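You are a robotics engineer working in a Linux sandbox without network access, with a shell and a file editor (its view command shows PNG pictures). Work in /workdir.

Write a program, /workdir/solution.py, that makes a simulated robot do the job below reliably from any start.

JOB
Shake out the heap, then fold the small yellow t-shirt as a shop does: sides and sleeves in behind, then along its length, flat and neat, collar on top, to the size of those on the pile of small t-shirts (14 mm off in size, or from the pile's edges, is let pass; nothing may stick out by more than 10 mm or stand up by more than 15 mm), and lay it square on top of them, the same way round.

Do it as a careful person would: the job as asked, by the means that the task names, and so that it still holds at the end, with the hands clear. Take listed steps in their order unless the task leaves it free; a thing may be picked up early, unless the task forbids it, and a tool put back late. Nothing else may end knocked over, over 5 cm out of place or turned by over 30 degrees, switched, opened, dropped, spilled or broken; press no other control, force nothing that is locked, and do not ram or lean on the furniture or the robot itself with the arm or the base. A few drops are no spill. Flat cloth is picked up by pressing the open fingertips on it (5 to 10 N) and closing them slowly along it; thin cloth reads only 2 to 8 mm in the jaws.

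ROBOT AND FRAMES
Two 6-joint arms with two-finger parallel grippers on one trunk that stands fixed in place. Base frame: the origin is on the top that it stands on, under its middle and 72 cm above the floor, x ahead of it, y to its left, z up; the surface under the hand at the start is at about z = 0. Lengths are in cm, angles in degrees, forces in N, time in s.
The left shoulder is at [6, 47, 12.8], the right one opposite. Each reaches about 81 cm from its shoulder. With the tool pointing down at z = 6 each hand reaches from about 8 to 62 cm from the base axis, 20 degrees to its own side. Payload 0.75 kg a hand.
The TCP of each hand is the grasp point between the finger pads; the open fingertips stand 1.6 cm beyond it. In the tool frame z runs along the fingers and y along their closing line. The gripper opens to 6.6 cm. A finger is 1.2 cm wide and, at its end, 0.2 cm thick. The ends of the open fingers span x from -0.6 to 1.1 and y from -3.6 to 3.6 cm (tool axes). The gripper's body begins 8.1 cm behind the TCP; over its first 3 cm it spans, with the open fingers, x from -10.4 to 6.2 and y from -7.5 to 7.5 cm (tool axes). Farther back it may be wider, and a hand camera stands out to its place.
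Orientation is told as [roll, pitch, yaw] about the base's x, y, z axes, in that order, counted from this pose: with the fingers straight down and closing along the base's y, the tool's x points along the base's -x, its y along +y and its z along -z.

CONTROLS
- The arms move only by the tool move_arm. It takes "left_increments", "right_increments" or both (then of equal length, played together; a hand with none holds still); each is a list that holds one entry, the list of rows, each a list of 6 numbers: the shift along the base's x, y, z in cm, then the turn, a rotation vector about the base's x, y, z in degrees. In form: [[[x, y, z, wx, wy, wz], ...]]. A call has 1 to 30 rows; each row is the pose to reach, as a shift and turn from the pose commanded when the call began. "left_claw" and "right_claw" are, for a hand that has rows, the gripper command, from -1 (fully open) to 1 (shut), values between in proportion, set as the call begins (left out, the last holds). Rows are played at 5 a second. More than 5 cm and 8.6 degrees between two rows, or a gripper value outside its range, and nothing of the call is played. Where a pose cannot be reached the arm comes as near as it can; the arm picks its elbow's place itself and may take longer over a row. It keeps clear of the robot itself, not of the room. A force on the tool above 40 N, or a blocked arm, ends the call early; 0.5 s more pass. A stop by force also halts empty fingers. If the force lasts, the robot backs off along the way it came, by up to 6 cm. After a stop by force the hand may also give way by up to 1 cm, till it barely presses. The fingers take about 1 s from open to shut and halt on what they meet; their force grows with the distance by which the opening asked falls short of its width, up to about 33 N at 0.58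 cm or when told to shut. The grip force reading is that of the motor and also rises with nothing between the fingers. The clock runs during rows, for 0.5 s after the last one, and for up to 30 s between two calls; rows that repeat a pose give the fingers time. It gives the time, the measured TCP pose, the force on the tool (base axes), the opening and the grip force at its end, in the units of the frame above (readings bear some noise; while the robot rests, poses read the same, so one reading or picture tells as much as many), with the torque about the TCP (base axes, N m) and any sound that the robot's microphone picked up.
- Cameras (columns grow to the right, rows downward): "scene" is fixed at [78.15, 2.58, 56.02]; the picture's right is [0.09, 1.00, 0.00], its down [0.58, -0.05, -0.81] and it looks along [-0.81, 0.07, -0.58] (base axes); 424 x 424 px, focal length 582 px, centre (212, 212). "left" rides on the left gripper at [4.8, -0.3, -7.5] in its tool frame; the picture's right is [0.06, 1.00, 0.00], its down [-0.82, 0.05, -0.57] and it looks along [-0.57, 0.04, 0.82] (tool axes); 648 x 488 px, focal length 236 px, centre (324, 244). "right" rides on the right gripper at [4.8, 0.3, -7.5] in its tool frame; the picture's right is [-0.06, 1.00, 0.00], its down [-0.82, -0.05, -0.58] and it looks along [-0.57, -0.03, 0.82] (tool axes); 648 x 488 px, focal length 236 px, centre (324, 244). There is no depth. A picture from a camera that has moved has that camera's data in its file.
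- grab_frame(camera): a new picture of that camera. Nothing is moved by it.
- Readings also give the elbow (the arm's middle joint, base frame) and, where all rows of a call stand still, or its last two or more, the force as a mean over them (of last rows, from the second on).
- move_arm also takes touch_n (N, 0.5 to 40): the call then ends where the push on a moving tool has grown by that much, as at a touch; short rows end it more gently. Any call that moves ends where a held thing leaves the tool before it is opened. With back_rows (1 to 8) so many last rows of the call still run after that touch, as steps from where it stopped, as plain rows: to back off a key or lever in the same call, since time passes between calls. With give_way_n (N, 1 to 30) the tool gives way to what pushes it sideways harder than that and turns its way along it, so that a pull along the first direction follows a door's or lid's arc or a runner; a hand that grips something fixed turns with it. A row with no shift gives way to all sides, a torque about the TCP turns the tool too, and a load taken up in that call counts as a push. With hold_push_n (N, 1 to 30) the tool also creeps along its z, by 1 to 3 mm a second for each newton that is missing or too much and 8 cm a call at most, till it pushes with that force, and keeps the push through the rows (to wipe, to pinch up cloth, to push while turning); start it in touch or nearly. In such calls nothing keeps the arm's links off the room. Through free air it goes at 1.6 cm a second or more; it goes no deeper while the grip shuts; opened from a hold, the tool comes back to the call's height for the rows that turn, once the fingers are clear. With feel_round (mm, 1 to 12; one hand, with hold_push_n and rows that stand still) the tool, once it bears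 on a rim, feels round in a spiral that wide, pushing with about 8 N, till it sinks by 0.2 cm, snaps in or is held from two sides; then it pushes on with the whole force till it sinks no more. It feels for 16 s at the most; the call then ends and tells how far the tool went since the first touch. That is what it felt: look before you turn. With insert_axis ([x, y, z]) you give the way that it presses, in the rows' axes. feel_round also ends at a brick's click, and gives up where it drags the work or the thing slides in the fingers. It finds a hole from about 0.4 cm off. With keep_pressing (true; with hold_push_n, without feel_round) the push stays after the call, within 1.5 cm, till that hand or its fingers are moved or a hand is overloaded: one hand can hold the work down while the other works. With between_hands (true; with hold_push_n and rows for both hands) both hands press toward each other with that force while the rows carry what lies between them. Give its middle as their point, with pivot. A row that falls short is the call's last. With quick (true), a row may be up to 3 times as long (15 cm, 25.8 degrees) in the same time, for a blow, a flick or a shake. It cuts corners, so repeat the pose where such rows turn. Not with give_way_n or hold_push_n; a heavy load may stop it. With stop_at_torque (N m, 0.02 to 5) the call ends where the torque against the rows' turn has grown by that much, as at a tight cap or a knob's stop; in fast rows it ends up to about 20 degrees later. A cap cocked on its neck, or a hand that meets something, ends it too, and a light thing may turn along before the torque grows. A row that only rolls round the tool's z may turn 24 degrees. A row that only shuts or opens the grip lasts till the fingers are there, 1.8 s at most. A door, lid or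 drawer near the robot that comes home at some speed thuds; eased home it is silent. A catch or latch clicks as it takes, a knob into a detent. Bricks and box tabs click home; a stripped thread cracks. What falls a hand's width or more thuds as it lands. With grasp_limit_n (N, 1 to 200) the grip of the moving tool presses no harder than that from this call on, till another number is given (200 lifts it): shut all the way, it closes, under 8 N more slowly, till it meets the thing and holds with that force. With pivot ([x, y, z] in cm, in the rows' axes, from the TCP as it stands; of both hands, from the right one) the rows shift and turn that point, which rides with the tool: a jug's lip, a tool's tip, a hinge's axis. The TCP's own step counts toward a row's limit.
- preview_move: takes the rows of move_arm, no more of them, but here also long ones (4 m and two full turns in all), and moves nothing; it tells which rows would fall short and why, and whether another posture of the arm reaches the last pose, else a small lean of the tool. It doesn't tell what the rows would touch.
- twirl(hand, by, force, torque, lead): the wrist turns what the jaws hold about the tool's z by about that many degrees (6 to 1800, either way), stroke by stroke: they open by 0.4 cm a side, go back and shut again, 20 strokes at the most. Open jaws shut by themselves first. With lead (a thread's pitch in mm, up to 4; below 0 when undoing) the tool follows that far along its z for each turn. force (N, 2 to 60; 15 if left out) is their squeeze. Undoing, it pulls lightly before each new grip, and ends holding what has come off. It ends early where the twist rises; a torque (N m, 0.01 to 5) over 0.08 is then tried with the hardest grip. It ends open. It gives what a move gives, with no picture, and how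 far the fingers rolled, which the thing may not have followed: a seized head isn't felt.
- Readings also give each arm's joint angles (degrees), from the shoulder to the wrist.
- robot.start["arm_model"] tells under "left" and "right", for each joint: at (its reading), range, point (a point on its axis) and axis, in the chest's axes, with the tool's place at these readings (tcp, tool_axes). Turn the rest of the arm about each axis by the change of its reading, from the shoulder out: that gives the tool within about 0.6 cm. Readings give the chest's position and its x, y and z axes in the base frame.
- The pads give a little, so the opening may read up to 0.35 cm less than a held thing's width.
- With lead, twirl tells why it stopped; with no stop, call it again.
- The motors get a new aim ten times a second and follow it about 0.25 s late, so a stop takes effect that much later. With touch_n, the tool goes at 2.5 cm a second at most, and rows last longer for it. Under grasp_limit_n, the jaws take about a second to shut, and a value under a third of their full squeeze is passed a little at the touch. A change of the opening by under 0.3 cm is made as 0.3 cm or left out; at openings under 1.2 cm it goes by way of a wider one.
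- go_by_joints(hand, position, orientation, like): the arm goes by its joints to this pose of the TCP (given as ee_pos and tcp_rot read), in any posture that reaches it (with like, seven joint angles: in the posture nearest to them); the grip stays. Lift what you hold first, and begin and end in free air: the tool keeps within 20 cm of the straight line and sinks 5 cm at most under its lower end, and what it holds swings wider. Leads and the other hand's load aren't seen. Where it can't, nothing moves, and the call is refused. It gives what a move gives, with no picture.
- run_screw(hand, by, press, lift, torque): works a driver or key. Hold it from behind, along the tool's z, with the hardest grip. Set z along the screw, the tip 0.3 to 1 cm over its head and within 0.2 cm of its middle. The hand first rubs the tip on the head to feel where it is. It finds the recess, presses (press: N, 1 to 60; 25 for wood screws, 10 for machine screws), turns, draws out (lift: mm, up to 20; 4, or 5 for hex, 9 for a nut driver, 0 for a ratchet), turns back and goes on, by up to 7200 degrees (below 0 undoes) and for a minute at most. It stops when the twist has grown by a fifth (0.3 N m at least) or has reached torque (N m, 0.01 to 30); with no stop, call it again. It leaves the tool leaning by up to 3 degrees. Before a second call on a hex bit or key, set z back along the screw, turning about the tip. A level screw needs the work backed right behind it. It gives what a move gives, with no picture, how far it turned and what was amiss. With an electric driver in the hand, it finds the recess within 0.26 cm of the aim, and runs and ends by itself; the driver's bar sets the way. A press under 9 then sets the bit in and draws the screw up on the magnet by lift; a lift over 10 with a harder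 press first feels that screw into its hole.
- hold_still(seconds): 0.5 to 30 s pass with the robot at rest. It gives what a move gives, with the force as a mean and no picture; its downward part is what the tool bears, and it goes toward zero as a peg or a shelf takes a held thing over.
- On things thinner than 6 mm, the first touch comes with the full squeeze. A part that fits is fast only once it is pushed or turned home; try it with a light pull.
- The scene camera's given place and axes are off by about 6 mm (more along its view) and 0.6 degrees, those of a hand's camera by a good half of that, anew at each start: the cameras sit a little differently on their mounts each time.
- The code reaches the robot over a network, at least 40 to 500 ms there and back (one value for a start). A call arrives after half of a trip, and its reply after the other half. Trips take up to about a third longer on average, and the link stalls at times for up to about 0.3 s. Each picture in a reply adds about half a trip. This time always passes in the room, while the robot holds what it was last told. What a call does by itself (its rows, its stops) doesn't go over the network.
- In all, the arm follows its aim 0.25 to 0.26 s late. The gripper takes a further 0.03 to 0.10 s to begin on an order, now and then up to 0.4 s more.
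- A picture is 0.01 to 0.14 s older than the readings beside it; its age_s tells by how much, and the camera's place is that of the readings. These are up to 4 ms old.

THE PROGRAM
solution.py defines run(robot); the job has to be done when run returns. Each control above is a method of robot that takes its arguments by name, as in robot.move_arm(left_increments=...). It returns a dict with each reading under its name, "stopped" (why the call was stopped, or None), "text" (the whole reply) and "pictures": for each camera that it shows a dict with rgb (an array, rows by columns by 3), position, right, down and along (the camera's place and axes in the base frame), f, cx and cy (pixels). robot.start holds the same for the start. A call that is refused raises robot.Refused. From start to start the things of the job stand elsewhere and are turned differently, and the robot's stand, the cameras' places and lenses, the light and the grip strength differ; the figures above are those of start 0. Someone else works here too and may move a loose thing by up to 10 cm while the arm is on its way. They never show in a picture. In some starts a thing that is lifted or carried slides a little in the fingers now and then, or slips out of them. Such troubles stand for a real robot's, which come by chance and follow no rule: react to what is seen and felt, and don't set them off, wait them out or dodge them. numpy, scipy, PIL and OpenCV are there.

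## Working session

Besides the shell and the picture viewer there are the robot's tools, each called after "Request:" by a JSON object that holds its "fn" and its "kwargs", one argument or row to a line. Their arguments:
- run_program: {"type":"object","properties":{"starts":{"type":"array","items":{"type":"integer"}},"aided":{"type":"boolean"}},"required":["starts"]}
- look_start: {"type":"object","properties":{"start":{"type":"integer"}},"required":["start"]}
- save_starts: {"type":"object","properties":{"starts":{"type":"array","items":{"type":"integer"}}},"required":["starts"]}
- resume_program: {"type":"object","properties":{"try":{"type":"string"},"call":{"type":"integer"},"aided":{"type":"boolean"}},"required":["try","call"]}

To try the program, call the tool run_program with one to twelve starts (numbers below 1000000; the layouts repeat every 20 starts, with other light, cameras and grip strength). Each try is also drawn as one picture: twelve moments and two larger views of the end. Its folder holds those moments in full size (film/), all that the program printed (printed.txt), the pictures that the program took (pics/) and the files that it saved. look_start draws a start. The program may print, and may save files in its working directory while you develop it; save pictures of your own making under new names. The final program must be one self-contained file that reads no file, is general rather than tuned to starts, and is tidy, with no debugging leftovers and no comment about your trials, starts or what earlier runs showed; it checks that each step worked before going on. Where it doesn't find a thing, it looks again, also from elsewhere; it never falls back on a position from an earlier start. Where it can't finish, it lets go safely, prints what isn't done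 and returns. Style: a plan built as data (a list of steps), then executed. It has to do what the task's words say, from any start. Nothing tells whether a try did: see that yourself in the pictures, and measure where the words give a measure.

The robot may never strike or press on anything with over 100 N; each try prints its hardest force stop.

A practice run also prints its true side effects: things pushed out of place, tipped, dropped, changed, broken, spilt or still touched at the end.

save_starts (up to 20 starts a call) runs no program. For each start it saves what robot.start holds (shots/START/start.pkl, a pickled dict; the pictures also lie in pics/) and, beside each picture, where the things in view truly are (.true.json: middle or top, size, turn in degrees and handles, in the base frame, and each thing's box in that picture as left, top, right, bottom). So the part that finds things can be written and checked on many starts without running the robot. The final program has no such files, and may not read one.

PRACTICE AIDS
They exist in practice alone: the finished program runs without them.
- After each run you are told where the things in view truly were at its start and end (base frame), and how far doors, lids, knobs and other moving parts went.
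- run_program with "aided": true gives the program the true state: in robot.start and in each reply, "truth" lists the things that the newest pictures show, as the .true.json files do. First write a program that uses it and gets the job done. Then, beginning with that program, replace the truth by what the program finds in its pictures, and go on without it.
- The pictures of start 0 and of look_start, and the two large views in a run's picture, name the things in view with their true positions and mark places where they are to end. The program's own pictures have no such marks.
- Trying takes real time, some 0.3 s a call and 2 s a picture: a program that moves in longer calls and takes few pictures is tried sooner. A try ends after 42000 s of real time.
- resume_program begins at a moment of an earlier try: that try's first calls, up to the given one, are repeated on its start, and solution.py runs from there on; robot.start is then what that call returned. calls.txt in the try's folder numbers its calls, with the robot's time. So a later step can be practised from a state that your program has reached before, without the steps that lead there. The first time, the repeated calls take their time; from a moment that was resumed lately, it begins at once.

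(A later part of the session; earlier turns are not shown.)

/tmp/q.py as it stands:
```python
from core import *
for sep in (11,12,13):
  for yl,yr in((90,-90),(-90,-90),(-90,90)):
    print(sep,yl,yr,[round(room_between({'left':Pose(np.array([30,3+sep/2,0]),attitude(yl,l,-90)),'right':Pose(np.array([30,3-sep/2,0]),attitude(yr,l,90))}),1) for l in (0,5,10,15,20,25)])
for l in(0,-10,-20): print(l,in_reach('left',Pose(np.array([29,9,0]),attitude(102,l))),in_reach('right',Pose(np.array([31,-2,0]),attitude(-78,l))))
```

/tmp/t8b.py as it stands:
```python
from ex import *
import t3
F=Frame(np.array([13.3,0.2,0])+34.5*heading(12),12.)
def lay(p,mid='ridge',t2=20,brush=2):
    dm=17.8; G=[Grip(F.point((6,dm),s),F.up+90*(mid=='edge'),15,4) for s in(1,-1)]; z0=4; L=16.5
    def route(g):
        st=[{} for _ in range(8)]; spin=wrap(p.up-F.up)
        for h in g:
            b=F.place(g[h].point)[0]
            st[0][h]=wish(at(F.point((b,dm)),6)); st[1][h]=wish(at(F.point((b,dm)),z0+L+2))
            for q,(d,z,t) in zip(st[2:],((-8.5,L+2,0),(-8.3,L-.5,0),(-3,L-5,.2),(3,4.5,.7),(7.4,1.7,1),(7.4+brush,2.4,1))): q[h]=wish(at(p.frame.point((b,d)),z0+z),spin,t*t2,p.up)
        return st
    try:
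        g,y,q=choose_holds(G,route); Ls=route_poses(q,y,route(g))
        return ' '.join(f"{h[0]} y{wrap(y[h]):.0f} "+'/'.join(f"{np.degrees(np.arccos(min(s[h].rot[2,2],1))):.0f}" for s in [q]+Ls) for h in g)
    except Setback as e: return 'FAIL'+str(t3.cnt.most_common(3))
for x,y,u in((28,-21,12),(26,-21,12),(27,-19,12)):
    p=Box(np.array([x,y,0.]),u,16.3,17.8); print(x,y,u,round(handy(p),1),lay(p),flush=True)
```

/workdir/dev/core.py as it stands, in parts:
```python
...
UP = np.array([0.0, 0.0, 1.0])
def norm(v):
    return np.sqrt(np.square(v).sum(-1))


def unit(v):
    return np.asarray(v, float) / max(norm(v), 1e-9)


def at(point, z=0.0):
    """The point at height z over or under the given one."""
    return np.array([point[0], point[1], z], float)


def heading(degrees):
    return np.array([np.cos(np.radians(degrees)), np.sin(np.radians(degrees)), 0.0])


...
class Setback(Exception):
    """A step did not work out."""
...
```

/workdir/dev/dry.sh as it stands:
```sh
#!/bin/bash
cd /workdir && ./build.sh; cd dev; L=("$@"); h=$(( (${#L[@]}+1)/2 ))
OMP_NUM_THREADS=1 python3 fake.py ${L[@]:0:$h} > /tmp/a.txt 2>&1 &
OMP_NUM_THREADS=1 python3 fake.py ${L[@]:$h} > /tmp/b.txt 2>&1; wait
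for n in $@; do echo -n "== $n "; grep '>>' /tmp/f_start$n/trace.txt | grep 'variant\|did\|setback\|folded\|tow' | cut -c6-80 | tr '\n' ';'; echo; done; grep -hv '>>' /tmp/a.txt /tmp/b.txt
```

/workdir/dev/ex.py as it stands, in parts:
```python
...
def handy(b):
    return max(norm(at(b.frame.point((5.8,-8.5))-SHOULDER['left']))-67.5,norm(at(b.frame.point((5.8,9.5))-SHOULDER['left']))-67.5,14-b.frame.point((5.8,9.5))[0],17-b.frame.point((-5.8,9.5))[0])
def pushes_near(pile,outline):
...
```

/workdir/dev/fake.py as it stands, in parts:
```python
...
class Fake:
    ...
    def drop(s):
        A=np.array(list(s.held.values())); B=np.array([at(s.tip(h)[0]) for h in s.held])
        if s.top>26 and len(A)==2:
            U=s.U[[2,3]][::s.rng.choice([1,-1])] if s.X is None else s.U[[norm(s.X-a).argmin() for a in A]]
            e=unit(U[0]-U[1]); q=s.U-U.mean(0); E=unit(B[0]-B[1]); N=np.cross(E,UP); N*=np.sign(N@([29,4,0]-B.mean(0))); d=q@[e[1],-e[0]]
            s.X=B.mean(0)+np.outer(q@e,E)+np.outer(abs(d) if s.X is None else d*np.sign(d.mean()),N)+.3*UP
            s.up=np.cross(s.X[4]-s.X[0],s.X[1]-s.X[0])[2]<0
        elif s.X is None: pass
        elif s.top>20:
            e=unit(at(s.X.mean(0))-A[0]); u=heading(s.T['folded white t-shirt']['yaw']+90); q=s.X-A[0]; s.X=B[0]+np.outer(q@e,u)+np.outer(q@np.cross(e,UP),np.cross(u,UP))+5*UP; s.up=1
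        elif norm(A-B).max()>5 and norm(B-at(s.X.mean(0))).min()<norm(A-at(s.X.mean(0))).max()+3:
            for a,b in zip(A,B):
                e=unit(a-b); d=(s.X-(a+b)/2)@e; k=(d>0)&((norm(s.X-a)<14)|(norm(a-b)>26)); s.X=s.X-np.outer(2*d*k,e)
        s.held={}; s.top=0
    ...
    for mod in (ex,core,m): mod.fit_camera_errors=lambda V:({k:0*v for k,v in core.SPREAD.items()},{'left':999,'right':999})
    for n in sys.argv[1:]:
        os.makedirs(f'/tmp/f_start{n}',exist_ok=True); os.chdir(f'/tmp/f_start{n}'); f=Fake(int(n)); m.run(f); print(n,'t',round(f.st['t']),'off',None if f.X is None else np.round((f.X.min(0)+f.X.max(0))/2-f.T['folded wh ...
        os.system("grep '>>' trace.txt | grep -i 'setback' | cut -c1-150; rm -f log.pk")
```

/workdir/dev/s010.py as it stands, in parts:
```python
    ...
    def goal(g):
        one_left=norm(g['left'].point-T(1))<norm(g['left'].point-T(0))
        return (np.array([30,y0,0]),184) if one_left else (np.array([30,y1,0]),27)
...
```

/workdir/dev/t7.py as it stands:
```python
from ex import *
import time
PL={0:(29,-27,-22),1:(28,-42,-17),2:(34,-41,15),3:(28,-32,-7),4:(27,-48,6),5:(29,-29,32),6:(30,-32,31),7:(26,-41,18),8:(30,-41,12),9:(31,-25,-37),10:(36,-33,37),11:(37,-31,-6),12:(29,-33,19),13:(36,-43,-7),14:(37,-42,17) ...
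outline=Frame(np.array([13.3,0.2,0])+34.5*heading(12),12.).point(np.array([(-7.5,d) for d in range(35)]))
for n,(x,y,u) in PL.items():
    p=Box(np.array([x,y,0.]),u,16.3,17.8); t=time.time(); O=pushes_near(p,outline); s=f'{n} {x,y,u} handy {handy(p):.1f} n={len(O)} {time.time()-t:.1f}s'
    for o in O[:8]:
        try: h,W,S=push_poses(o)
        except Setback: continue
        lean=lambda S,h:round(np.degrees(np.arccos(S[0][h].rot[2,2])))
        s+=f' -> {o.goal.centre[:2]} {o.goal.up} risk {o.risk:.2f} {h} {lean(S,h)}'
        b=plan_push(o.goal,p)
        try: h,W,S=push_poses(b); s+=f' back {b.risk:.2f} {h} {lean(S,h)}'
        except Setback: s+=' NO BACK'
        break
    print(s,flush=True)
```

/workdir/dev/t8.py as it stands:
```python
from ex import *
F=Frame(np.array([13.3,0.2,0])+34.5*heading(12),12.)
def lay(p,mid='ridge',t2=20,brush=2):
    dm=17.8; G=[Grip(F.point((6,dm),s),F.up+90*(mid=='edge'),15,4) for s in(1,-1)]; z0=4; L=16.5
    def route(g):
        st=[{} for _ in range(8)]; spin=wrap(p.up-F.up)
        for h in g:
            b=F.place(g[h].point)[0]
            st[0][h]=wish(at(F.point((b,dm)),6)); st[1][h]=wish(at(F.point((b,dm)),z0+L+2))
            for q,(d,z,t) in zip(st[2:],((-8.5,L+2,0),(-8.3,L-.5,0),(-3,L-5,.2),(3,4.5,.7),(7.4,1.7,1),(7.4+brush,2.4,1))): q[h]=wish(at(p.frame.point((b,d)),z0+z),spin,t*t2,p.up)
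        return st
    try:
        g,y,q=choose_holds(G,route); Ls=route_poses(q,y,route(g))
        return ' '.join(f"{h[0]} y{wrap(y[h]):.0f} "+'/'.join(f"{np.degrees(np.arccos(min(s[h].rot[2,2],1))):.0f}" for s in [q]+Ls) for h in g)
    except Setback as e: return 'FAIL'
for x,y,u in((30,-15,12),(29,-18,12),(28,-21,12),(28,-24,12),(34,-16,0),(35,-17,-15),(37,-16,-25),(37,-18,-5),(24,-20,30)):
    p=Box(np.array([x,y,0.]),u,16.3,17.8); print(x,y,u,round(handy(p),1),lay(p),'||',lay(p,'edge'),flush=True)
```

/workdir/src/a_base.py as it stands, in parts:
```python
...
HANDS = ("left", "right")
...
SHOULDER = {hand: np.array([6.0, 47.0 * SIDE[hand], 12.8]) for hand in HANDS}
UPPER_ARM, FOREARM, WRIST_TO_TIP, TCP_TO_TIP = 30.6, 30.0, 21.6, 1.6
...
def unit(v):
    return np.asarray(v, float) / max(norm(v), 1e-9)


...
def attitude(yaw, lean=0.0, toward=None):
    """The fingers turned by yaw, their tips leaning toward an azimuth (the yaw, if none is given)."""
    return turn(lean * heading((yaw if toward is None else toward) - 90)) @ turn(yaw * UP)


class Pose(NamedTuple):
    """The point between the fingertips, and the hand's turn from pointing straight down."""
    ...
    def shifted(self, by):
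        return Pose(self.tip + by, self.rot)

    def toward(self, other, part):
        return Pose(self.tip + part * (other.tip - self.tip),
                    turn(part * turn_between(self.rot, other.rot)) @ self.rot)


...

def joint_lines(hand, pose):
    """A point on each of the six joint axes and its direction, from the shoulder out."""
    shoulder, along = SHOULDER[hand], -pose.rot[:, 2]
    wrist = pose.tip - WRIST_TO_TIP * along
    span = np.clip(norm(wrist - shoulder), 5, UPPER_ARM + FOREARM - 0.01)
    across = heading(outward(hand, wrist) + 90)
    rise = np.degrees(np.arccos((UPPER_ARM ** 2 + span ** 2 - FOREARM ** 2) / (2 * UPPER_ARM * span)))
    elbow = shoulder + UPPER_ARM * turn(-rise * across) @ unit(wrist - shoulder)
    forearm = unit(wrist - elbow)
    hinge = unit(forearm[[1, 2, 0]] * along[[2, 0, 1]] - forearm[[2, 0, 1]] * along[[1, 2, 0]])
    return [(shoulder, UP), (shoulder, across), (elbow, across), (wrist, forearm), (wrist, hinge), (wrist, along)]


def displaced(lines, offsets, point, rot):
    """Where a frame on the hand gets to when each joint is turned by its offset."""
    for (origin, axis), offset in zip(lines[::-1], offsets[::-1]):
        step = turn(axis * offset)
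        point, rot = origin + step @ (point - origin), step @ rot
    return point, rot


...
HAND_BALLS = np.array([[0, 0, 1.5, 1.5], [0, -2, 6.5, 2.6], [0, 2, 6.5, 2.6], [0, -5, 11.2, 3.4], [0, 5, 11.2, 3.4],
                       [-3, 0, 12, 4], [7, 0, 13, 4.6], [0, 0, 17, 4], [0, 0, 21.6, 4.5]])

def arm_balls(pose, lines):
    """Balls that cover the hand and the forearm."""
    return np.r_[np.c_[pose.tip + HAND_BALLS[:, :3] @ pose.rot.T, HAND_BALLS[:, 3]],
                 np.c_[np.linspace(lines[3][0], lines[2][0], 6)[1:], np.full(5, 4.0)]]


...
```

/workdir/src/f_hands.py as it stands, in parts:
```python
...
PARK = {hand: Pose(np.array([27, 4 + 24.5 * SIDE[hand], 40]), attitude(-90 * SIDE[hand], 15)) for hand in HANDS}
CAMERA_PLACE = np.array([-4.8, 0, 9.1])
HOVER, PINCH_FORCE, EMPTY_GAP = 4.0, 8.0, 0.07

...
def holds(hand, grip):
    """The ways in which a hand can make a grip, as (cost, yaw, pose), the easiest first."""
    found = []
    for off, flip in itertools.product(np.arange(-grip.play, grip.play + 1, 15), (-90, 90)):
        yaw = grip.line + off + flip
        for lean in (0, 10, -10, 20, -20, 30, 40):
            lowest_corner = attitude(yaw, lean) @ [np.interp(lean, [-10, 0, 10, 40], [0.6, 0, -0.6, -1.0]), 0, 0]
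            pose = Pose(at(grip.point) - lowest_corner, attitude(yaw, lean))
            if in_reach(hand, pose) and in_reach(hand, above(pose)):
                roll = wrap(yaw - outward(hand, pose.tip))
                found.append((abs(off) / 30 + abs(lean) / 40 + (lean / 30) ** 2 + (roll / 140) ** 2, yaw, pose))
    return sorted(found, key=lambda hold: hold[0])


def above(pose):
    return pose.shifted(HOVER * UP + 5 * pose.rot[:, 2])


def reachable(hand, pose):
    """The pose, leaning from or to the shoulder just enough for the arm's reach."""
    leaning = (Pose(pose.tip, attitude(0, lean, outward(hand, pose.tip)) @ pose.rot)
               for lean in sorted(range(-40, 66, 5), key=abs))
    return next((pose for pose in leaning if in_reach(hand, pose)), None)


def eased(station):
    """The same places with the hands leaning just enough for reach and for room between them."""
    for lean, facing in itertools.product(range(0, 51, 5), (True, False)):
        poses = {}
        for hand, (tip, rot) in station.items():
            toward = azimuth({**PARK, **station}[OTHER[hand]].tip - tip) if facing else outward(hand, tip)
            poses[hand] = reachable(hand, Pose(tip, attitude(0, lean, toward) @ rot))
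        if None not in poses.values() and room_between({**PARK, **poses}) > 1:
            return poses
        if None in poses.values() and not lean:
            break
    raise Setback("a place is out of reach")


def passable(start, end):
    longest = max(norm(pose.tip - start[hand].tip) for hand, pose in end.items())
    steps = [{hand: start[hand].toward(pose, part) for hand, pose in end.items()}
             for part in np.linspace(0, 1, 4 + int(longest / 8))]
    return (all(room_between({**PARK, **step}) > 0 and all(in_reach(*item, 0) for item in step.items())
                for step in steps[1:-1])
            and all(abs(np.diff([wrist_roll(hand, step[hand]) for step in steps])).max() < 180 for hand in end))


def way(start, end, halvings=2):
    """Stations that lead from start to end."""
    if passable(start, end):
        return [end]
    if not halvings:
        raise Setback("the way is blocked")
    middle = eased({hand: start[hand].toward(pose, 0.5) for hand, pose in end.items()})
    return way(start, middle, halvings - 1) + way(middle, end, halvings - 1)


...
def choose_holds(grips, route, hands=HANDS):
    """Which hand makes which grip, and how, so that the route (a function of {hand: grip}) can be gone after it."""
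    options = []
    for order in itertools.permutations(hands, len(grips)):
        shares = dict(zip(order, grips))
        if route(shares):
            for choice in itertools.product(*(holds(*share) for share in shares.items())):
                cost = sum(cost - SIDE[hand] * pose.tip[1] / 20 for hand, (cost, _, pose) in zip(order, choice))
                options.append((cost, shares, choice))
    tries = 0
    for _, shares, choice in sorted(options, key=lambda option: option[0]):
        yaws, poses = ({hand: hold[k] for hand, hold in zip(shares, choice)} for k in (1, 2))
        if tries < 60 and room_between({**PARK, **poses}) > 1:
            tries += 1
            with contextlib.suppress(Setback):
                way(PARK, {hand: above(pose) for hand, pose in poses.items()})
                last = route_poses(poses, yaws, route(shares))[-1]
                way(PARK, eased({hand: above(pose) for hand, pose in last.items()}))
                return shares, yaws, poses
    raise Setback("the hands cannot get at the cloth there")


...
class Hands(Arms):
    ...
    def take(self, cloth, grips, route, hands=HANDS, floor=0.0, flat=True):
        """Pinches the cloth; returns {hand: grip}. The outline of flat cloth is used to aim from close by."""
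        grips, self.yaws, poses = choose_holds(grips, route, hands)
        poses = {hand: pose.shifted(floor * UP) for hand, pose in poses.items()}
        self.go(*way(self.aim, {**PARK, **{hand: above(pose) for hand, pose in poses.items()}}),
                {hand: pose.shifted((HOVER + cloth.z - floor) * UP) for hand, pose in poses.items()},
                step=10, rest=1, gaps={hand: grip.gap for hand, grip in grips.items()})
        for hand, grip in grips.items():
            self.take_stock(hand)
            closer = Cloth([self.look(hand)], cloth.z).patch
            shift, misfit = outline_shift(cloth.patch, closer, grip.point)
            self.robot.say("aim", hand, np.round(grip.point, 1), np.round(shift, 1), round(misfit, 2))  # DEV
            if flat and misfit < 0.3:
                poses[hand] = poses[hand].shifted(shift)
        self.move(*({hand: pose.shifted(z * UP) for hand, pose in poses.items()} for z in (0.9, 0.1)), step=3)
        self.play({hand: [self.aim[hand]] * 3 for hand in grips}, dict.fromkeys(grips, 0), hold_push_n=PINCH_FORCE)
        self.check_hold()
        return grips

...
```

```bash
cd /workdir/dev; cp /tmp/t8b.py t8b.py; cp /tmp/q.py q.py; OMP_NUM_THREADS=1 python3 t8b.py; python3 q.py
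```

```text
28 -21 12 -0.3 FAIL[("E {'l': [30, -15, 16], 'r': [32, -26, 16]}", 15), ("E {'l': [16, -15, 15], 'r': [19, -30, 15]}", 12), ("E {'l': [28, 15, 17], 'r': [30, -7, 17]}", 7)]
26 -21 12 -0.9 FAIL[("E {'l': [16, -17, 6], 'r': [18, -29, 6]}", 20), ("E {'l': [30, -15, 16], 'r': [32, -26, 16]}", 15), ("E {'l': [28, -15, 16], 'r': [30, -26, 16]}", 15)]
27 -19 12 -1.9 FAIL[("E {'l': [28, 15, 17], 'r': [30, -7, 17]}", 21), ("W {'l': [27, 28, 40], 'r': [27, -20, 40]}{'l': [28, 11, 9], 'r': [31, -2, 9]}", 21), ("E {'l': [28, 15, 17], 'r': [30, -8, 17]}", 21)]
11 90 -90 [np.float64(-3.0), np.float64(-0.9), np.float64(1.3), np.float64(3.4), np.float64(5.6), np.float64(7.7)]
11 -90 -90 [np.float64(-7.2), np.float64(-5.1), np.float64(-2.9), np.float64(-0.5), np.float64(1.8), np.float64(4.2)]
11 -90 90 [np.float64(-6.2), np.float64(-8.5), np.float64(-7.5), np.float64(-5.0), np.float64(-2.5), np.float64(0.1)]
12 90 -90 [np.float64(-2.0), np.float64(0.1), np.float64(2.3), np.float64(4.4), np.float64(6.6), np.float64(8.7)]
12 -90 -90 [np.float64(-6.4), np.float64(-4.2), np.float64(-1.9), np.float64(0.4), np.float64(2.8), np.float64(5.1)]
12 -90 90 [np.float64(-7.2), np.float64(-8.9), np.float64(-6.5), np.float64(-4.0), np.float64(-1.5), np.float64(1.1)]
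13 90 -90 [np.float64(-1.0), np.float64(1.1), np.float64(3.3), np.float64(5.4), np.float64(7.6), np.float64(9.7)]
13 -90 -90 [np.float64(-5.4), np.float64(-3.2), np.float64(-0.9), np.float64(1.4), np.float64(3.8), np.float64(6.1)]
13 -90 90 [np.float64(-8.2), np.float64(-7.9), np.float64(-5.5), np.float64(-3.0), np.float64(-0.5), np.float64(2.1)]
0 False True
-10 True True
-20 True True
```

```bash
cd /workdir; sed -i 's/14-b.frame.point((5.8,9.5))\[0\],17-b.frame.point((-5.8,9.5))\[0\])/2*(21-b.frame.point((-5.8,9.5))[0]))/' dev/ex.py; cd dev; OMP_NUM_THREADS=1 python3 t7.py; python3 - <<'E'
s=open('fake.py').read()
s=s.replace("""        elif norm(A-B).max()>5 and""","""        elif len(A)==2 and norm(A[0]-A[1])>24:
            e=unit(A[0]-A[1]); n=np.cross(e,UP); q=s.X-A.mean(0); d=q@n; E=unit(B[0]-B[1]); s.X=B.mean(0)+np.outer(q@e,E)+np.outer(abs(d)*np.sign(d.mean()),np.cross(E,UP))+.3*UP
        elif norm(A-B).max()>5 and""")
s=s.replace("""            e=unit(at(s.X.mean(0))-A[0]); u=heading(s.T['folded white t-shirt']['yaw']+90); q=s.X-A[0]; s.X=B[0]+np.outer(q@e,u)+np.outer(q@np.cross(e,UP),np.cross(u,UP))+5*UP; s.up=1""","""            e=unit(A[0]-A[1]); q=s.X-A.mean(0); E=unit(B[0]-B[1]); s.X=B.mean(0)+np.outer(q@e,E)+np.outer(abs(q@np.cross(e,UP)),np.cross(E,UP))+5*UP; s.up=1""")
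s=s.replace("""    for n in sys.argv[1:]:
        os.m""","""    op=ex.push_poses
    def pp(p):
        r=op(p); f.T['folded white t-shirt']=dict(f.T['folded white t-shirt'],centre=list(at(p.goal.centre,3)),yaw=p.goal.up-90); return r
    ex.push_poses=m.push_poses=pp
    for n in sys.argv[1:]:
        os.m""")
open('fake.py','w').write(s)
E
sed -i "s/folded\\\\|tow/folded\\\\|push /" dry.sh; time ./dry.sh 2 5 8 9 10 11 17 18 0 1 4 13
```

```text
0 (29, -27, -22) handy 11.5 n=90 0.2s -> [ 31. -15.] 13 risk 0.72 right 22 back 0.72 right 15
1 (28, -42, -17) handy 24.1 n=191 0.2s -> [ 31. -15.] 13 risk 0.28 right 22 back 0.28 right 15
2 (34, -41, 15) handy 19.9 n=189 0.2s -> [ 30. -17.] 20 risk 0.35 right 22 back 0.35 right 22
3 (28, -32, -7) handy 13.0 n=128 0.2s -> [ 31. -15.] 13 risk 0.57 right 22 back 0.57 right 15
4 (27, -48, 6) handy 25.4 n=151 0.2s -> [ 31. -15.] 11 risk 0.67 right 22 back 0.67 right 15
5 (29, -29, 32) handy 9.5 n=46 0.2s -> [ 28. -18.] 27 risk 1.06 right 22 back 1.06 right 22
6 (30, -32, 31) handy 12.5 n=62 0.2s -> [ 30. -17.] 21 risk 1.13 right 22 back 1.13 right 22
7 (26, -41, 18) handy 18.4 n=43 0.2s -> [ 31. -15.] 13 risk 1.15 right 22 back 1.15 right 8
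8 (30, -41, 12) handy 18.9 n=152 0.2s -> [ 31. -15.] 12 risk 0.62 right 22 back 0.62 right 15
9 (31, -25, -37) handy 13.1 n=10 0.2s -> [ 33. -15.] 8 risk 1.10 right 22 back 1.10 right 8
10 (36, -33, 37) handy 15.8 n=139 0.2s -> [ 30. -17.] 22 risk 0.39 right 22 back 0.39 right 22
11 (37, -31, -6) handy 15.9 n=183 0.2s -> [ 33. -16.] 19 risk 0.40 right 22 back 0.40 right 22
12 (29, -33, 19) handy 11.1 n=75 0.2s -> [ 30. -17.] 19 risk 0.99 right 22 back 0.99 right 22
13 (36, -43, -7) handy 26.3 n=204 0.2s -> [ 31. -16.] 18 risk 0.23 right 22 back 0.23 right 22
14 (37, -42, 17) handy 21.7 n=203 0.2s -> [ 31. -16.] 17 risk 0.17 right 22 back 0.17 right 22
15 (29, -41, -1) handy 20.7 n=172 0.2s -> [ 31. -15.] 14 risk 0.48 right 22 back 0.48 right 15
16 (34, -31, -31) handy 18.9 n=70 0.2s -> [ 32. -15.] 14 risk 0.70 right 22 back 0.70 right 22
17 (35, -26, -32) handy 15.0 n=27 0.2s -> [ 33. -15.] 13 risk 1.01 right 22 back 1.01 right 15
18 (35, -32, 1) handy 14.6 n=200 0.2s -> [ 31. -16.] 16 risk 0.24 right 22 back 0.24 right 22
19 (29, -35, 16) handy 12.5 n=96 0.2s -> [ 30. -17.] 21 risk 0.95 right 22 back 0.95 right 22
== 2 variant ridge 30 2.5 True ridge;did (2, 3);did hem;folded -1;setback 1 the hands cannot get at the cloth there;setback 1 the hands cannot get at the cloth there;setback 1 the hands cannot get at the cloth there;push right [ 33.8 -41.1   0. ] 15 to [ 31. -15.   0.] 15 risk 0.39 lean 22;setback length the hands cannot get at the cloth there;setback length the hands cannot get at the cloth there;push right [ 31. -15.   0.] 15 to [ 33.8 -41.1   0. ] 15 risk 0.39 lean 15;did push;
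== 5 variant edge 30 2.5 True ridge;did (2, 3);did hem;folded -1;setback 1 the hands cannot get at the cloth there;setback 1 the hands cannot get at the cloth there;setback 1 the hands cannot get at the cloth there;push right [ 28.9 -29.    0. ] 32 to [ 28. -18.   0.] 27 risk 1.08 lean 22;setback length the hands cannot get at the cloth there;setback length the hands cannot get at the cloth there;push right [ 28. -18.   0.] 27 to [ 28.9 -29.    0. ] 32 risk 1.08 lean 22;did push;
== 8 variant wide 10 1.0 True edge;did (2, 3);did hem;folded -1;folded 1;push right [ 30.1 -40.9   0. ] 12 to [ 31. -15.   0.] 17 risk 0.72 lean 22;setback length the hands cannot get at the cloth there;setback length the hands cannot get at the cloth there;push right [ 31. -15.   0.] 17 to [ 30.1 -40.9   0. ] 12 risk 0.72 lean 15;did push;
== 9 variant diag 30 1.0 True ridge;did (2, 3);did hem;did hem;folded -1;setback 1 the hands cannot get at the cloth there;setback 1 the hands cannot get at the cloth there;setback 1 the hands cannot get at the cloth there;push right [ 31.1 -24.8   0. ] -37 to [ 32. -15.   0.] 8 risk 1.14 lean 22;folded length;push right [ 32. -15.   0.] 8 to [ 31.1 -24.8   0. ] -37 risk 1.14 lean 8;did push;
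== 10 variant ridge 30 2.5 False edge;did (0, 3);did hem;folded -1;setback 1 the hands cannot get at the cloth there;setback 1 the hands cannot get at the cloth there;setback 1 the hands cannot get at the cloth there;push right [ 36.2 -32.7   0. ] 37 to [ 30. -17.   0.] 22 risk 0.35 lean 22;folded length;push right [ 30. -17.   0.] 22 to [ 36.2 -32.7   0. ] 37 risk 0.35 lean 22;did push;
== 11 variant edge 10 2.5 False ridge;did (2, 3);did hem;did hem;folded -1;folded 1;push right [ 36.9 -30.6   0. ] -6 to [ 32. -15.   0.] 19 risk 0.48 lean 22;folded length;push right [ 32. -15.   0.] 19 to [ 36.9 -30.6   0. ] -6 risk 0.48 lean 22;did push;
== 17 variant wide 30 1.0 False edge;did (2, 3);did hem;folded -1;setback 1 the hands cannot get at the cloth there;setback 1 the hands cannot get at the cloth there;setback 1 the hands cannot get at the cloth there;push right [ 35.3 -25.9   0. ] -32 to [ 34. -14.   0.] 13 risk 0.94 lean 22;folded length;push right [ 34. -14.   0.] 13 to [ 35.3 -25.9   0. ] -32 risk 0.94 lean 8;did push;
== 18 variant diag 30 1.0 False ridge;did (2, 3);did hem;folded -1;setback 1 the hands cannot get at the cloth there;setback 1 the hands cannot get at the cloth there;setback 1 the hands cannot get at the cloth there;push right [ 34.7 -31.8   0. ] 1 to [ 31. -16.   0.] 21 risk 0.31 lean 22;setback length the hands cannot get at the cloth there;setback length the hands cannot get at the cloth there;push right [ 31. -16.   0.] 21 to [ 34.7 -31.8   0. ] 1 risk 0.31 lean 22;did push;
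== 0 variant ridge 10 2.5 True ridge;did (2, 3);did hem;folded -1;folded 1;push right [ 29.  -26.8   0. ] -22 to [ 32. -14.   0.] 13 risk 0.67 lean 22;setback length the hands cannot get at the cloth there;setback length the hands cannot get at the cloth there;push right [ 32. -14.   0.] 13 to [ 29.  -26.8   0. ] -22 risk 0.67 lean 8;did push;
== 1 variant edge 30 2.5 True ridge;did (2, 3);did hem;did hem;folded -1;setback 1 the hands cannot get at the cloth there;setback 1 the hands cannot get at the cloth there;setback 1 the hands cannot get at the cloth there;push right [ 27.6 -42.1   0. ] -17 to [ 31. -15.   0.] 13 risk 0.27 lean 22;folded length;push right [ 31. -15.   0.] 13 to [ 27.6 -42.1   0. ] -17 risk 0.27 lean 15;did push;
== 4 variant wide 30 1.0 True ridge;did (2, 3);did hem;folded -1;setback 1 the hands cannot get at the cloth there;setback 1 the hands cannot get at the cloth there;setback 1 the hands cannot get at the cloth there;push right [ 27.2 -47.7   0. ] 6 to [ 31. -15.   0.] 16 risk 0.77 lean 22;folded length;push right [ 31. -15.   0.] 16 to [ 27.2 -47.7   0. ] 6 risk 0.77 lean 15;did push;
== 13 variant diag 10 1.0 True edge;did (0, 3);did hem;folded -1;folded 1;push right [ 36.2 -42.6   0. ] -7 to [ 31. -15.   0.] 18 risk 0.23 lean 22;folded length;push right [ 31. -15.   0.] 18 to [ 36.2 -42.6   0. ] -7 risk 0.23 lean 22;did push;
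2 t 109 off [-5.  50.3 -2.7]
5 t 104 off [-0.2 38.3 -2.7]
8 t 122 off [-0.6 45.1 -2.7]
9 t 150 off [ 2.1 13.4  2. ]
10 t 129 off [-5.3 18.1  2. ]
11 t 156 off [-4. 16.  2.]
17 t 131 off [-0.3 15.   2. ]
18 t 107 off [-5.9 41.  -2.7]
0 t 119 off [ 0.4 31.  -2.7]
1 t 153 off [ 4.5 30.3  2. ]
4 t 131 off [ 4.9 35.5  2. ]
13 t 142 off [-4.3 28.4  2. ]
real	1m5.315s
user	2m1.416s
sys	0m1.781s
```

```bash
cd /workdir; python3 - <<'E'
def sub(f,a,b):
    s=open(f).read(); assert s.count(a)==1,(f,a,s.count(a)); open(f,'w').write(s.replace(a,b))
sub('src/a_base.py','''    return np.asarray(v, float) / max(norm(v), 1e-9)
''','''    return np.asarray(v, float) / np.maximum(norm(v), 1e-9)[..., None]


def dot(a, b):
    return (a * b).sum(-1)


def cross(a, b):
    return a[..., [1, 2, 0]] * b[..., [2, 0, 1]] - a[..., [2, 0, 1]] * b[..., [1, 2, 0]]
''')
s=open('src/a_base.py').read()
i=s.index('def joint_lines'); j=s.index('def displaced'); k=s.index('def arm_balls')
s=s[:i]+'''def joint_lines(hand, pose):
    """A point on each of the six joint axes and its direction, from the shoulder out. Takes many poses at once."""
    shoulder, along = SHOULDER[hand], -pose.rot[..., 2]
    wrist = pose.tip - WRIST_TO_TIP * along
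    reach, span = unit(wrist - shoulder), np.clip(norm(wrist - shoulder), 5, UPPER_ARM + FOREARM - 0.01)[..., None]
    across = unit(cross(UP, reach))
    ahead = (UPPER_ARM ** 2 + span ** 2 - FOREARM ** 2) / (2 * span)
    elbow = shoulder + ahead * reach + np.sqrt(UPPER_ARM ** 2 - ahead ** 2) * cross(reach, across)
    forearm = unit(wrist - elbow)
    hinge = unit(cross(forearm, along))
    return [(shoulder, UP), (shoulder, across), (elbow, across), (wrist, forearm), (wrist, hinge), (wrist, along)]


'''+s[j:k].rstrip()+'''
FOREARM_BALLS = np.linspace(0.2, 1, 5)[:, None]
RADII = np.r_[HAND_BALLS[:, 3], np.full(len(FOREARM_BALLS), 4.0)]


def arm_balls(hand, pose):
    """The middles of balls that cover the hand and the forearm."""
    (elbow, _), (wrist, _) = joint_lines(hand, pose)[2:4]
    return np.concatenate([pose.tip + HAND_BALLS[:, :3] @ pose.rot.swapaxes(-1, -2),
                           wrist[..., None, :] + FOREARM_BALLS * (elbow - wrist)[..., None, :]], -2)


def room_between(poses):
    a, b = (arm_balls(hand, poses[hand]) for hand in HANDS)
    return (norm(a[..., None, :] - b[..., None, :, :]) - RADII[:, None] - RADII).min((-1, -2))


def wrist_roll(hand, pose):
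    hinge = joint_lines(hand, pose)[4][1]
    return np.degrees(np.arctan2(dot(hinge, pose.rot[..., 0]), dot(hinge, pose.rot[..., 1])))


def in_reach(hand, pose, spare=1.0):
    """Whether the arm gets there with its wrist bent and clear of the table, the post, the wall and itself."""
    _, (shoulder, across), (elbow, _), (wrist, forearm), (_, hinge), (_, along) = joint_lines(hand, pose)
    bend = np.degrees(np.arccos(np.clip(dot(forearm, along), -1, 1)))
    balls, body = arm_balls(hand, pose), slice(3, len(HAND_BALLS))
    own_arm = [at(shoulder, 4)] + [shoulder + part * (elbow - shoulder)[..., None, :] for part in np.arange(0, 1, 0.2)]
    margins = [norm(wrist - shoulder) - 14, 59.8 - norm(wrist - shoulder), (elbow[..., 2] - 24) / 1.5,
               (bend - 12) / 6, (121 - bend) / 4, (dot(hinge, across) + 0.5) / 0.3,
               (dot(hinge, pose.rot[..., 1]) + 0.98) / 0.05, SHOULDER["left"][1] + 2.5 - elbow[..., 1],
               (balls[..., body, 2] - RADII[body]).min(-1),
               (norm(balls[..., :2]) - RADII - np.where(balls[..., 2] < 10, 4.0, 2.5)).min(-1),
               *((norm(balls[..., body, :] - spot) - RADII[body]).min(-1) - 5 for spot in own_arm)]
    return np.min(margins, 0) > spare
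'''
open('src/a_base.py','w').write(s)
s=open('src/f_hands.py').read()
i=s.index('def reachable'); j=s.index('def passable')
s=s[:i]+'''def eased(station):
    """The same places with the hands leaning just enough for reach and for room between them."""
    poses = {**PARK, **station}
    fits = {hand: np.flatnonzero(in_reach(hand, Pose(tip, LEAN_TURNS @ rot))) if hand in station else np.array([0])
            for hand, (tip, rot) in poses.items()}
    for some in (slice(1), slice(30), slice(0, 150, 3), slice(0, None, 7)):
        pairs = dict(zip(HANDS, np.ix_(*(fits[hand][some] for hand in HANDS))))
        room = room_between({hand: Pose(tip, LEAN_TURNS[pairs[hand]] @ rot) for hand, (tip, rot) in poses.items()})
        if (room > 1).any():
            cost = np.where(room > 1, sum(norm(LEANS[pairs[hand]]) ** 2 for hand in HANDS), np.inf)
            best = dict(zip(HANDS, np.unravel_index(cost.argmin(), cost.shape)))
            return {hand: Pose(tip, LEAN_TURNS[fits[hand][some][best[hand]]] @ rot) for hand, (tip, rot) in station.items()}
    raise Setback("a place is out of reach")


'''+s[j:]
s=s.replace('''HOVER, PINCH_FORCE''','''LEANS = np.array(sorted(((a, b, 0) for a, b in itertools.product(range(-60, 61, 5), repeat=2) if np.hypot(a, b) < 63),
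                        key=norm))
LEAN_TURNS = Rotation.from_rotvec(LEANS, degrees=True).as_matrix()
HOVER, PINCH_FORCE''',1)
s=s.replace('''def way(start, end, halvings=2):''','''def midway(hand, start, end):
    """The pose half way, with the wrist rolled the way round that its joint allows."""
    pose = start.toward(end, 0.5)
    roll = (wrist_roll(hand, start) + wrist_roll(hand, end)) / 2
    return Pose(pose.tip, pose.rot @ attitude(roll - wrist_roll(hand, pose)))


def way(start, end, halvings=3):''')
s=s.replace('''eased({hand: start[hand].toward(pose, 0.5) for hand, pose in end.items()})''','''eased({hand: midway(hand, start[hand], pose) for hand, pose in end.items()})''')
s=s.replace('''    tries = 0
''','''    tried = set()
''').replace('''        if tries < 60 and room_between({**PARK, **poses}) > 1:
            tries += 1
''','''        if len(tried) < 40 and tuple(yaws.items()) not in tried and room_between({**PARK, **poses}) > 1:
            tried.add(tuple(yaws.items()))
''')
s=s.replace('''                way(PARK, {hand: above(pose) for hand, pose in poses.items()})
''','''                way(PARK, eased({hand: above(pose) for hand, pose in poses.items()}))
''').replace('''{**PARK, **{hand: above(pose) for hand, pose in poses.items()}}''','''{**PARK, **eased({hand: above(pose) for hand, pose in poses.items()})}''')
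s=s.replace('''if in_reach(hand, pose) and in_reach(hand, above(pose)):''','''if in_reach(hand, pose) and in_reach(hand, pose.shifted(HOVER * UP), 0.5):''')
open('src/f_hands.py','w').write(s)
E
cd dev; time ./dry.sh 2 5 8 9 10 11 17 18 0 1 4 13 | sed 's/push right[^;]*;/P;/g'; OMP_NUM_THREADS=1 python3 t8.py
```

```text
== 2 variant ridge 30 2.5 True ridge;did (2, 3);did hem;folded -1;folded 1;P;folded length;P;did push;
== 5 variant edge 30 2.5 True ridge;did (2, 3);did hem;folded -1;folded 1;P;folded length;P;did push;
== 8 variant wide 10 1.0 True edge;did (2, 3);did hem;folded -1;folded 1;P;folded length;P;did push;
== 9 variant diag 30 1.0 True ridge;did (2, 3);did hem;did hem;folded -1;folded 1;P;folded length;P;did push;
== 10 variant ridge 30 2.5 False edge;did (0, 3);did hem;folded -1;folded 1;P;folded length;P;did push;
== 11 variant edge 10 2.5 False ridge;did (2, 3);did hem;did hem;folded -1;folded 1;P;folded length;P;did push;
== 17 variant wide 30 1.0 False edge;did (2, 3);did hem;folded -1;folded 1;P;folded length;P;did push;
== 18 variant diag 30 1.0 False ridge;did (2, 3);did hem;folded -1;folded 1;P;folded length;P;did push;
== 0 variant ridge 10 2.5 True ridge;did (2, 3);did hem;folded -1;folded 1;P;folded length;P;did push;
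== 1 variant edge 30 2.5 True ridge;did (2, 3);did hem;did hem;folded -1;folded 1;P;folded length;P;did push;
== 4 variant wide 30 1.0 True ridge;did (2, 3);did hem;folded -1;folded 1;P;folded length;P;did push;
== 13 variant diag 10 1.0 True edge;did (0, 3);did hem;folded -1;folded 1;P;folded length;P;did push;
2 t 146 off [-1.9 26.4  2. ]
5 t 146 off [-0.2 11.5  2. ]
8 t 149 off [ 1.8 26.7  2. ]
9 t 173 off [ 3.1 11.2  2. ]
10 t 143 off [-5.4 17.5  2. ]
11 t 171 off [-4.  15.9  2. ]
17 t 143 off [-1.2 12.8  2. ]
18 t 147 off [-2.7 17.1  2. ]
0 t 163 off [ 4.1 13.1  2. ]
1 t 176 off [ 4.3 27.5  2. ]
4 t 155 off [ 4.9 33.   2. ]
13 t 155 off [-4.2 28.2  2. ]
30 -15 12 -1.8 l y-78 20/16/16/32/29/21/22/22/22 r y-78 20/20/18/0/5/11/22/31/31 || l y12 30/16/11/32/29/21/25/30/30 r y-3 20/11/16/0/0/6/13/17/17
29 -18 12 0.2 l y-78 20/16/16/36/34/26/22/22/25 r y-78 20/20/18/0/0/7/22/31/27 || l y12 30/16/11/36/34/26/26/22/31 r y-3 20/11/16/0/0/1/9/27/13
28 -21 12 2.2 l y-78 20/16/16/43/40/32/29/28/28 r y-78 20/20/18/0/0/4/12/24/24 || l y12 30/16/11/43/40/32/26/28/28 r y-3 20/11/16/0/0/4/16/22/22
28 -24 12 2.4 l y-78 20/16/16/49/47/39/36/36/36 r y-78 20/20/18/0/0/4/14/20/20 || l y12 30/16/11/49/47/39/36/36/36 r y-3 20/11/16/0/0/4/14/20/20
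34 -16 0 0.4 l y-78 20/16/16/43/40/29/24/25/25 r y-78 20/20/18/0/0/6/20/28/25 || l y12 30/16/11/43/40/29/24/32/32 r y-3 20/11/16/0/0/4/13/14/14
35 -17 -15 4.4 l y-78 20/16/16/54/51/36/23/34/32/29/22 r y-78 20/20/18/0/0/4/21/29/36/30/35 || l y12 30/16/11/54/51/36/26/33/33 r y-3 20/11/16/0/0/4/11/10/10
37 -16 -25 6.4 l y-78 20/16/16/61/57/40/24/34/29/25/20 r y-78 20/20/18/0/0/2/16/31/39/33/34 || l y12 30/16/11/61/57/40/28/34/34 r y-3 20/11/16/0/0/4/15/19/19
37 -18 -5 4.6 l y-78 20/16/16/56/51/39/25/26/26 r y-78 20/20/18/0/0/4/19/27/23 || l y12 30/16/11/56/51/39/29/32/32 r y-3 20/11/16/0/0/4/16/13/13
24 -20 30 4.7 l y-78 20/16/16/30/27/24/26/30/32 r y-78 20/20/18/0/5/7/18/20/20 || l y12 30/16/11/30/27/24/26/30/32 r y-3 20/11/16/0/0/8/14/20/20
real	0m38.779s
user	1m14.110s
sys	0m1.808s
```

```bash
grep -h "off\|tuck" /tmp/f_start2/trace.txt | grep '>>' | cut -c1-220
```

```text
  >> off fling [([46.5, -14.5, 0.9], [0.0, 0.0, -0.0], [0.0, 0.0], 0.4), ([46.5, 20.5, 0.9], [0.0, 0.0, -0.0], [0.0, 0.0], 0.4)]
  >> off fling [([11.7, 14.0, 2.0], [-0.0, 0.0, 1.1], [0.0, 0.0], 0.4), ([16.3, -8.0, 2.0], [-0.0, 0.0, 1.1], [-0.0, 0.0], 0.4)]
  >> tuck -1 11.5 [[45.5, 2.5], [14.6, -3.7]]
  >> off tuck mid [([45.1, 9.3, 6.9], [0.0, -0.0, 1.1], [-5.0, -13.0], 0.4), ([12.4, 2.8, 6.9], [0.0, 0.0, 1.1], [5.0, -23.0], 0.4)]
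  >> off tuck end [([46.4, 0.4, 1.3], [0.0, 0.0, 0.0], [-18.0, 0.0], 0.4), ([14.6, -6.4, 1.3], [0.0, 0.0, 0.0], [6.0, -28.0], 0.4)]
  >> tuck 1 11.5 [[42.4, 13.6], [12.1, 7.2]]
  >> off tuck mid [([44.7, 7.1, 6.9], [-0.0, 0.0, 1.1], [-5.0, 23.0], 0.4), ([12.6, 0.3, 6.9], [-0.0, -0.0, 1.1], [-5.0, 23.0], 0.4)]
  >> off tuck end [([42.8, 14.2, 1.3], [0.0, 0.0, 0.0], [-6.0, 28.0], 0.4), ([11.5, 7.5, 1.3], [-0.0, -0.0, 0.0], [-6.0, 4.0], 0.4)]
  >> off lay [([21.9, -11.6, 5.7], [0.0, 0.0, 0.0], [-31.0, 7.0], 0.4), ([26.2, -23.4, 5.7], [0.0, 0.0, 0.0], [-18.0, -19.0], 0.4)]
```

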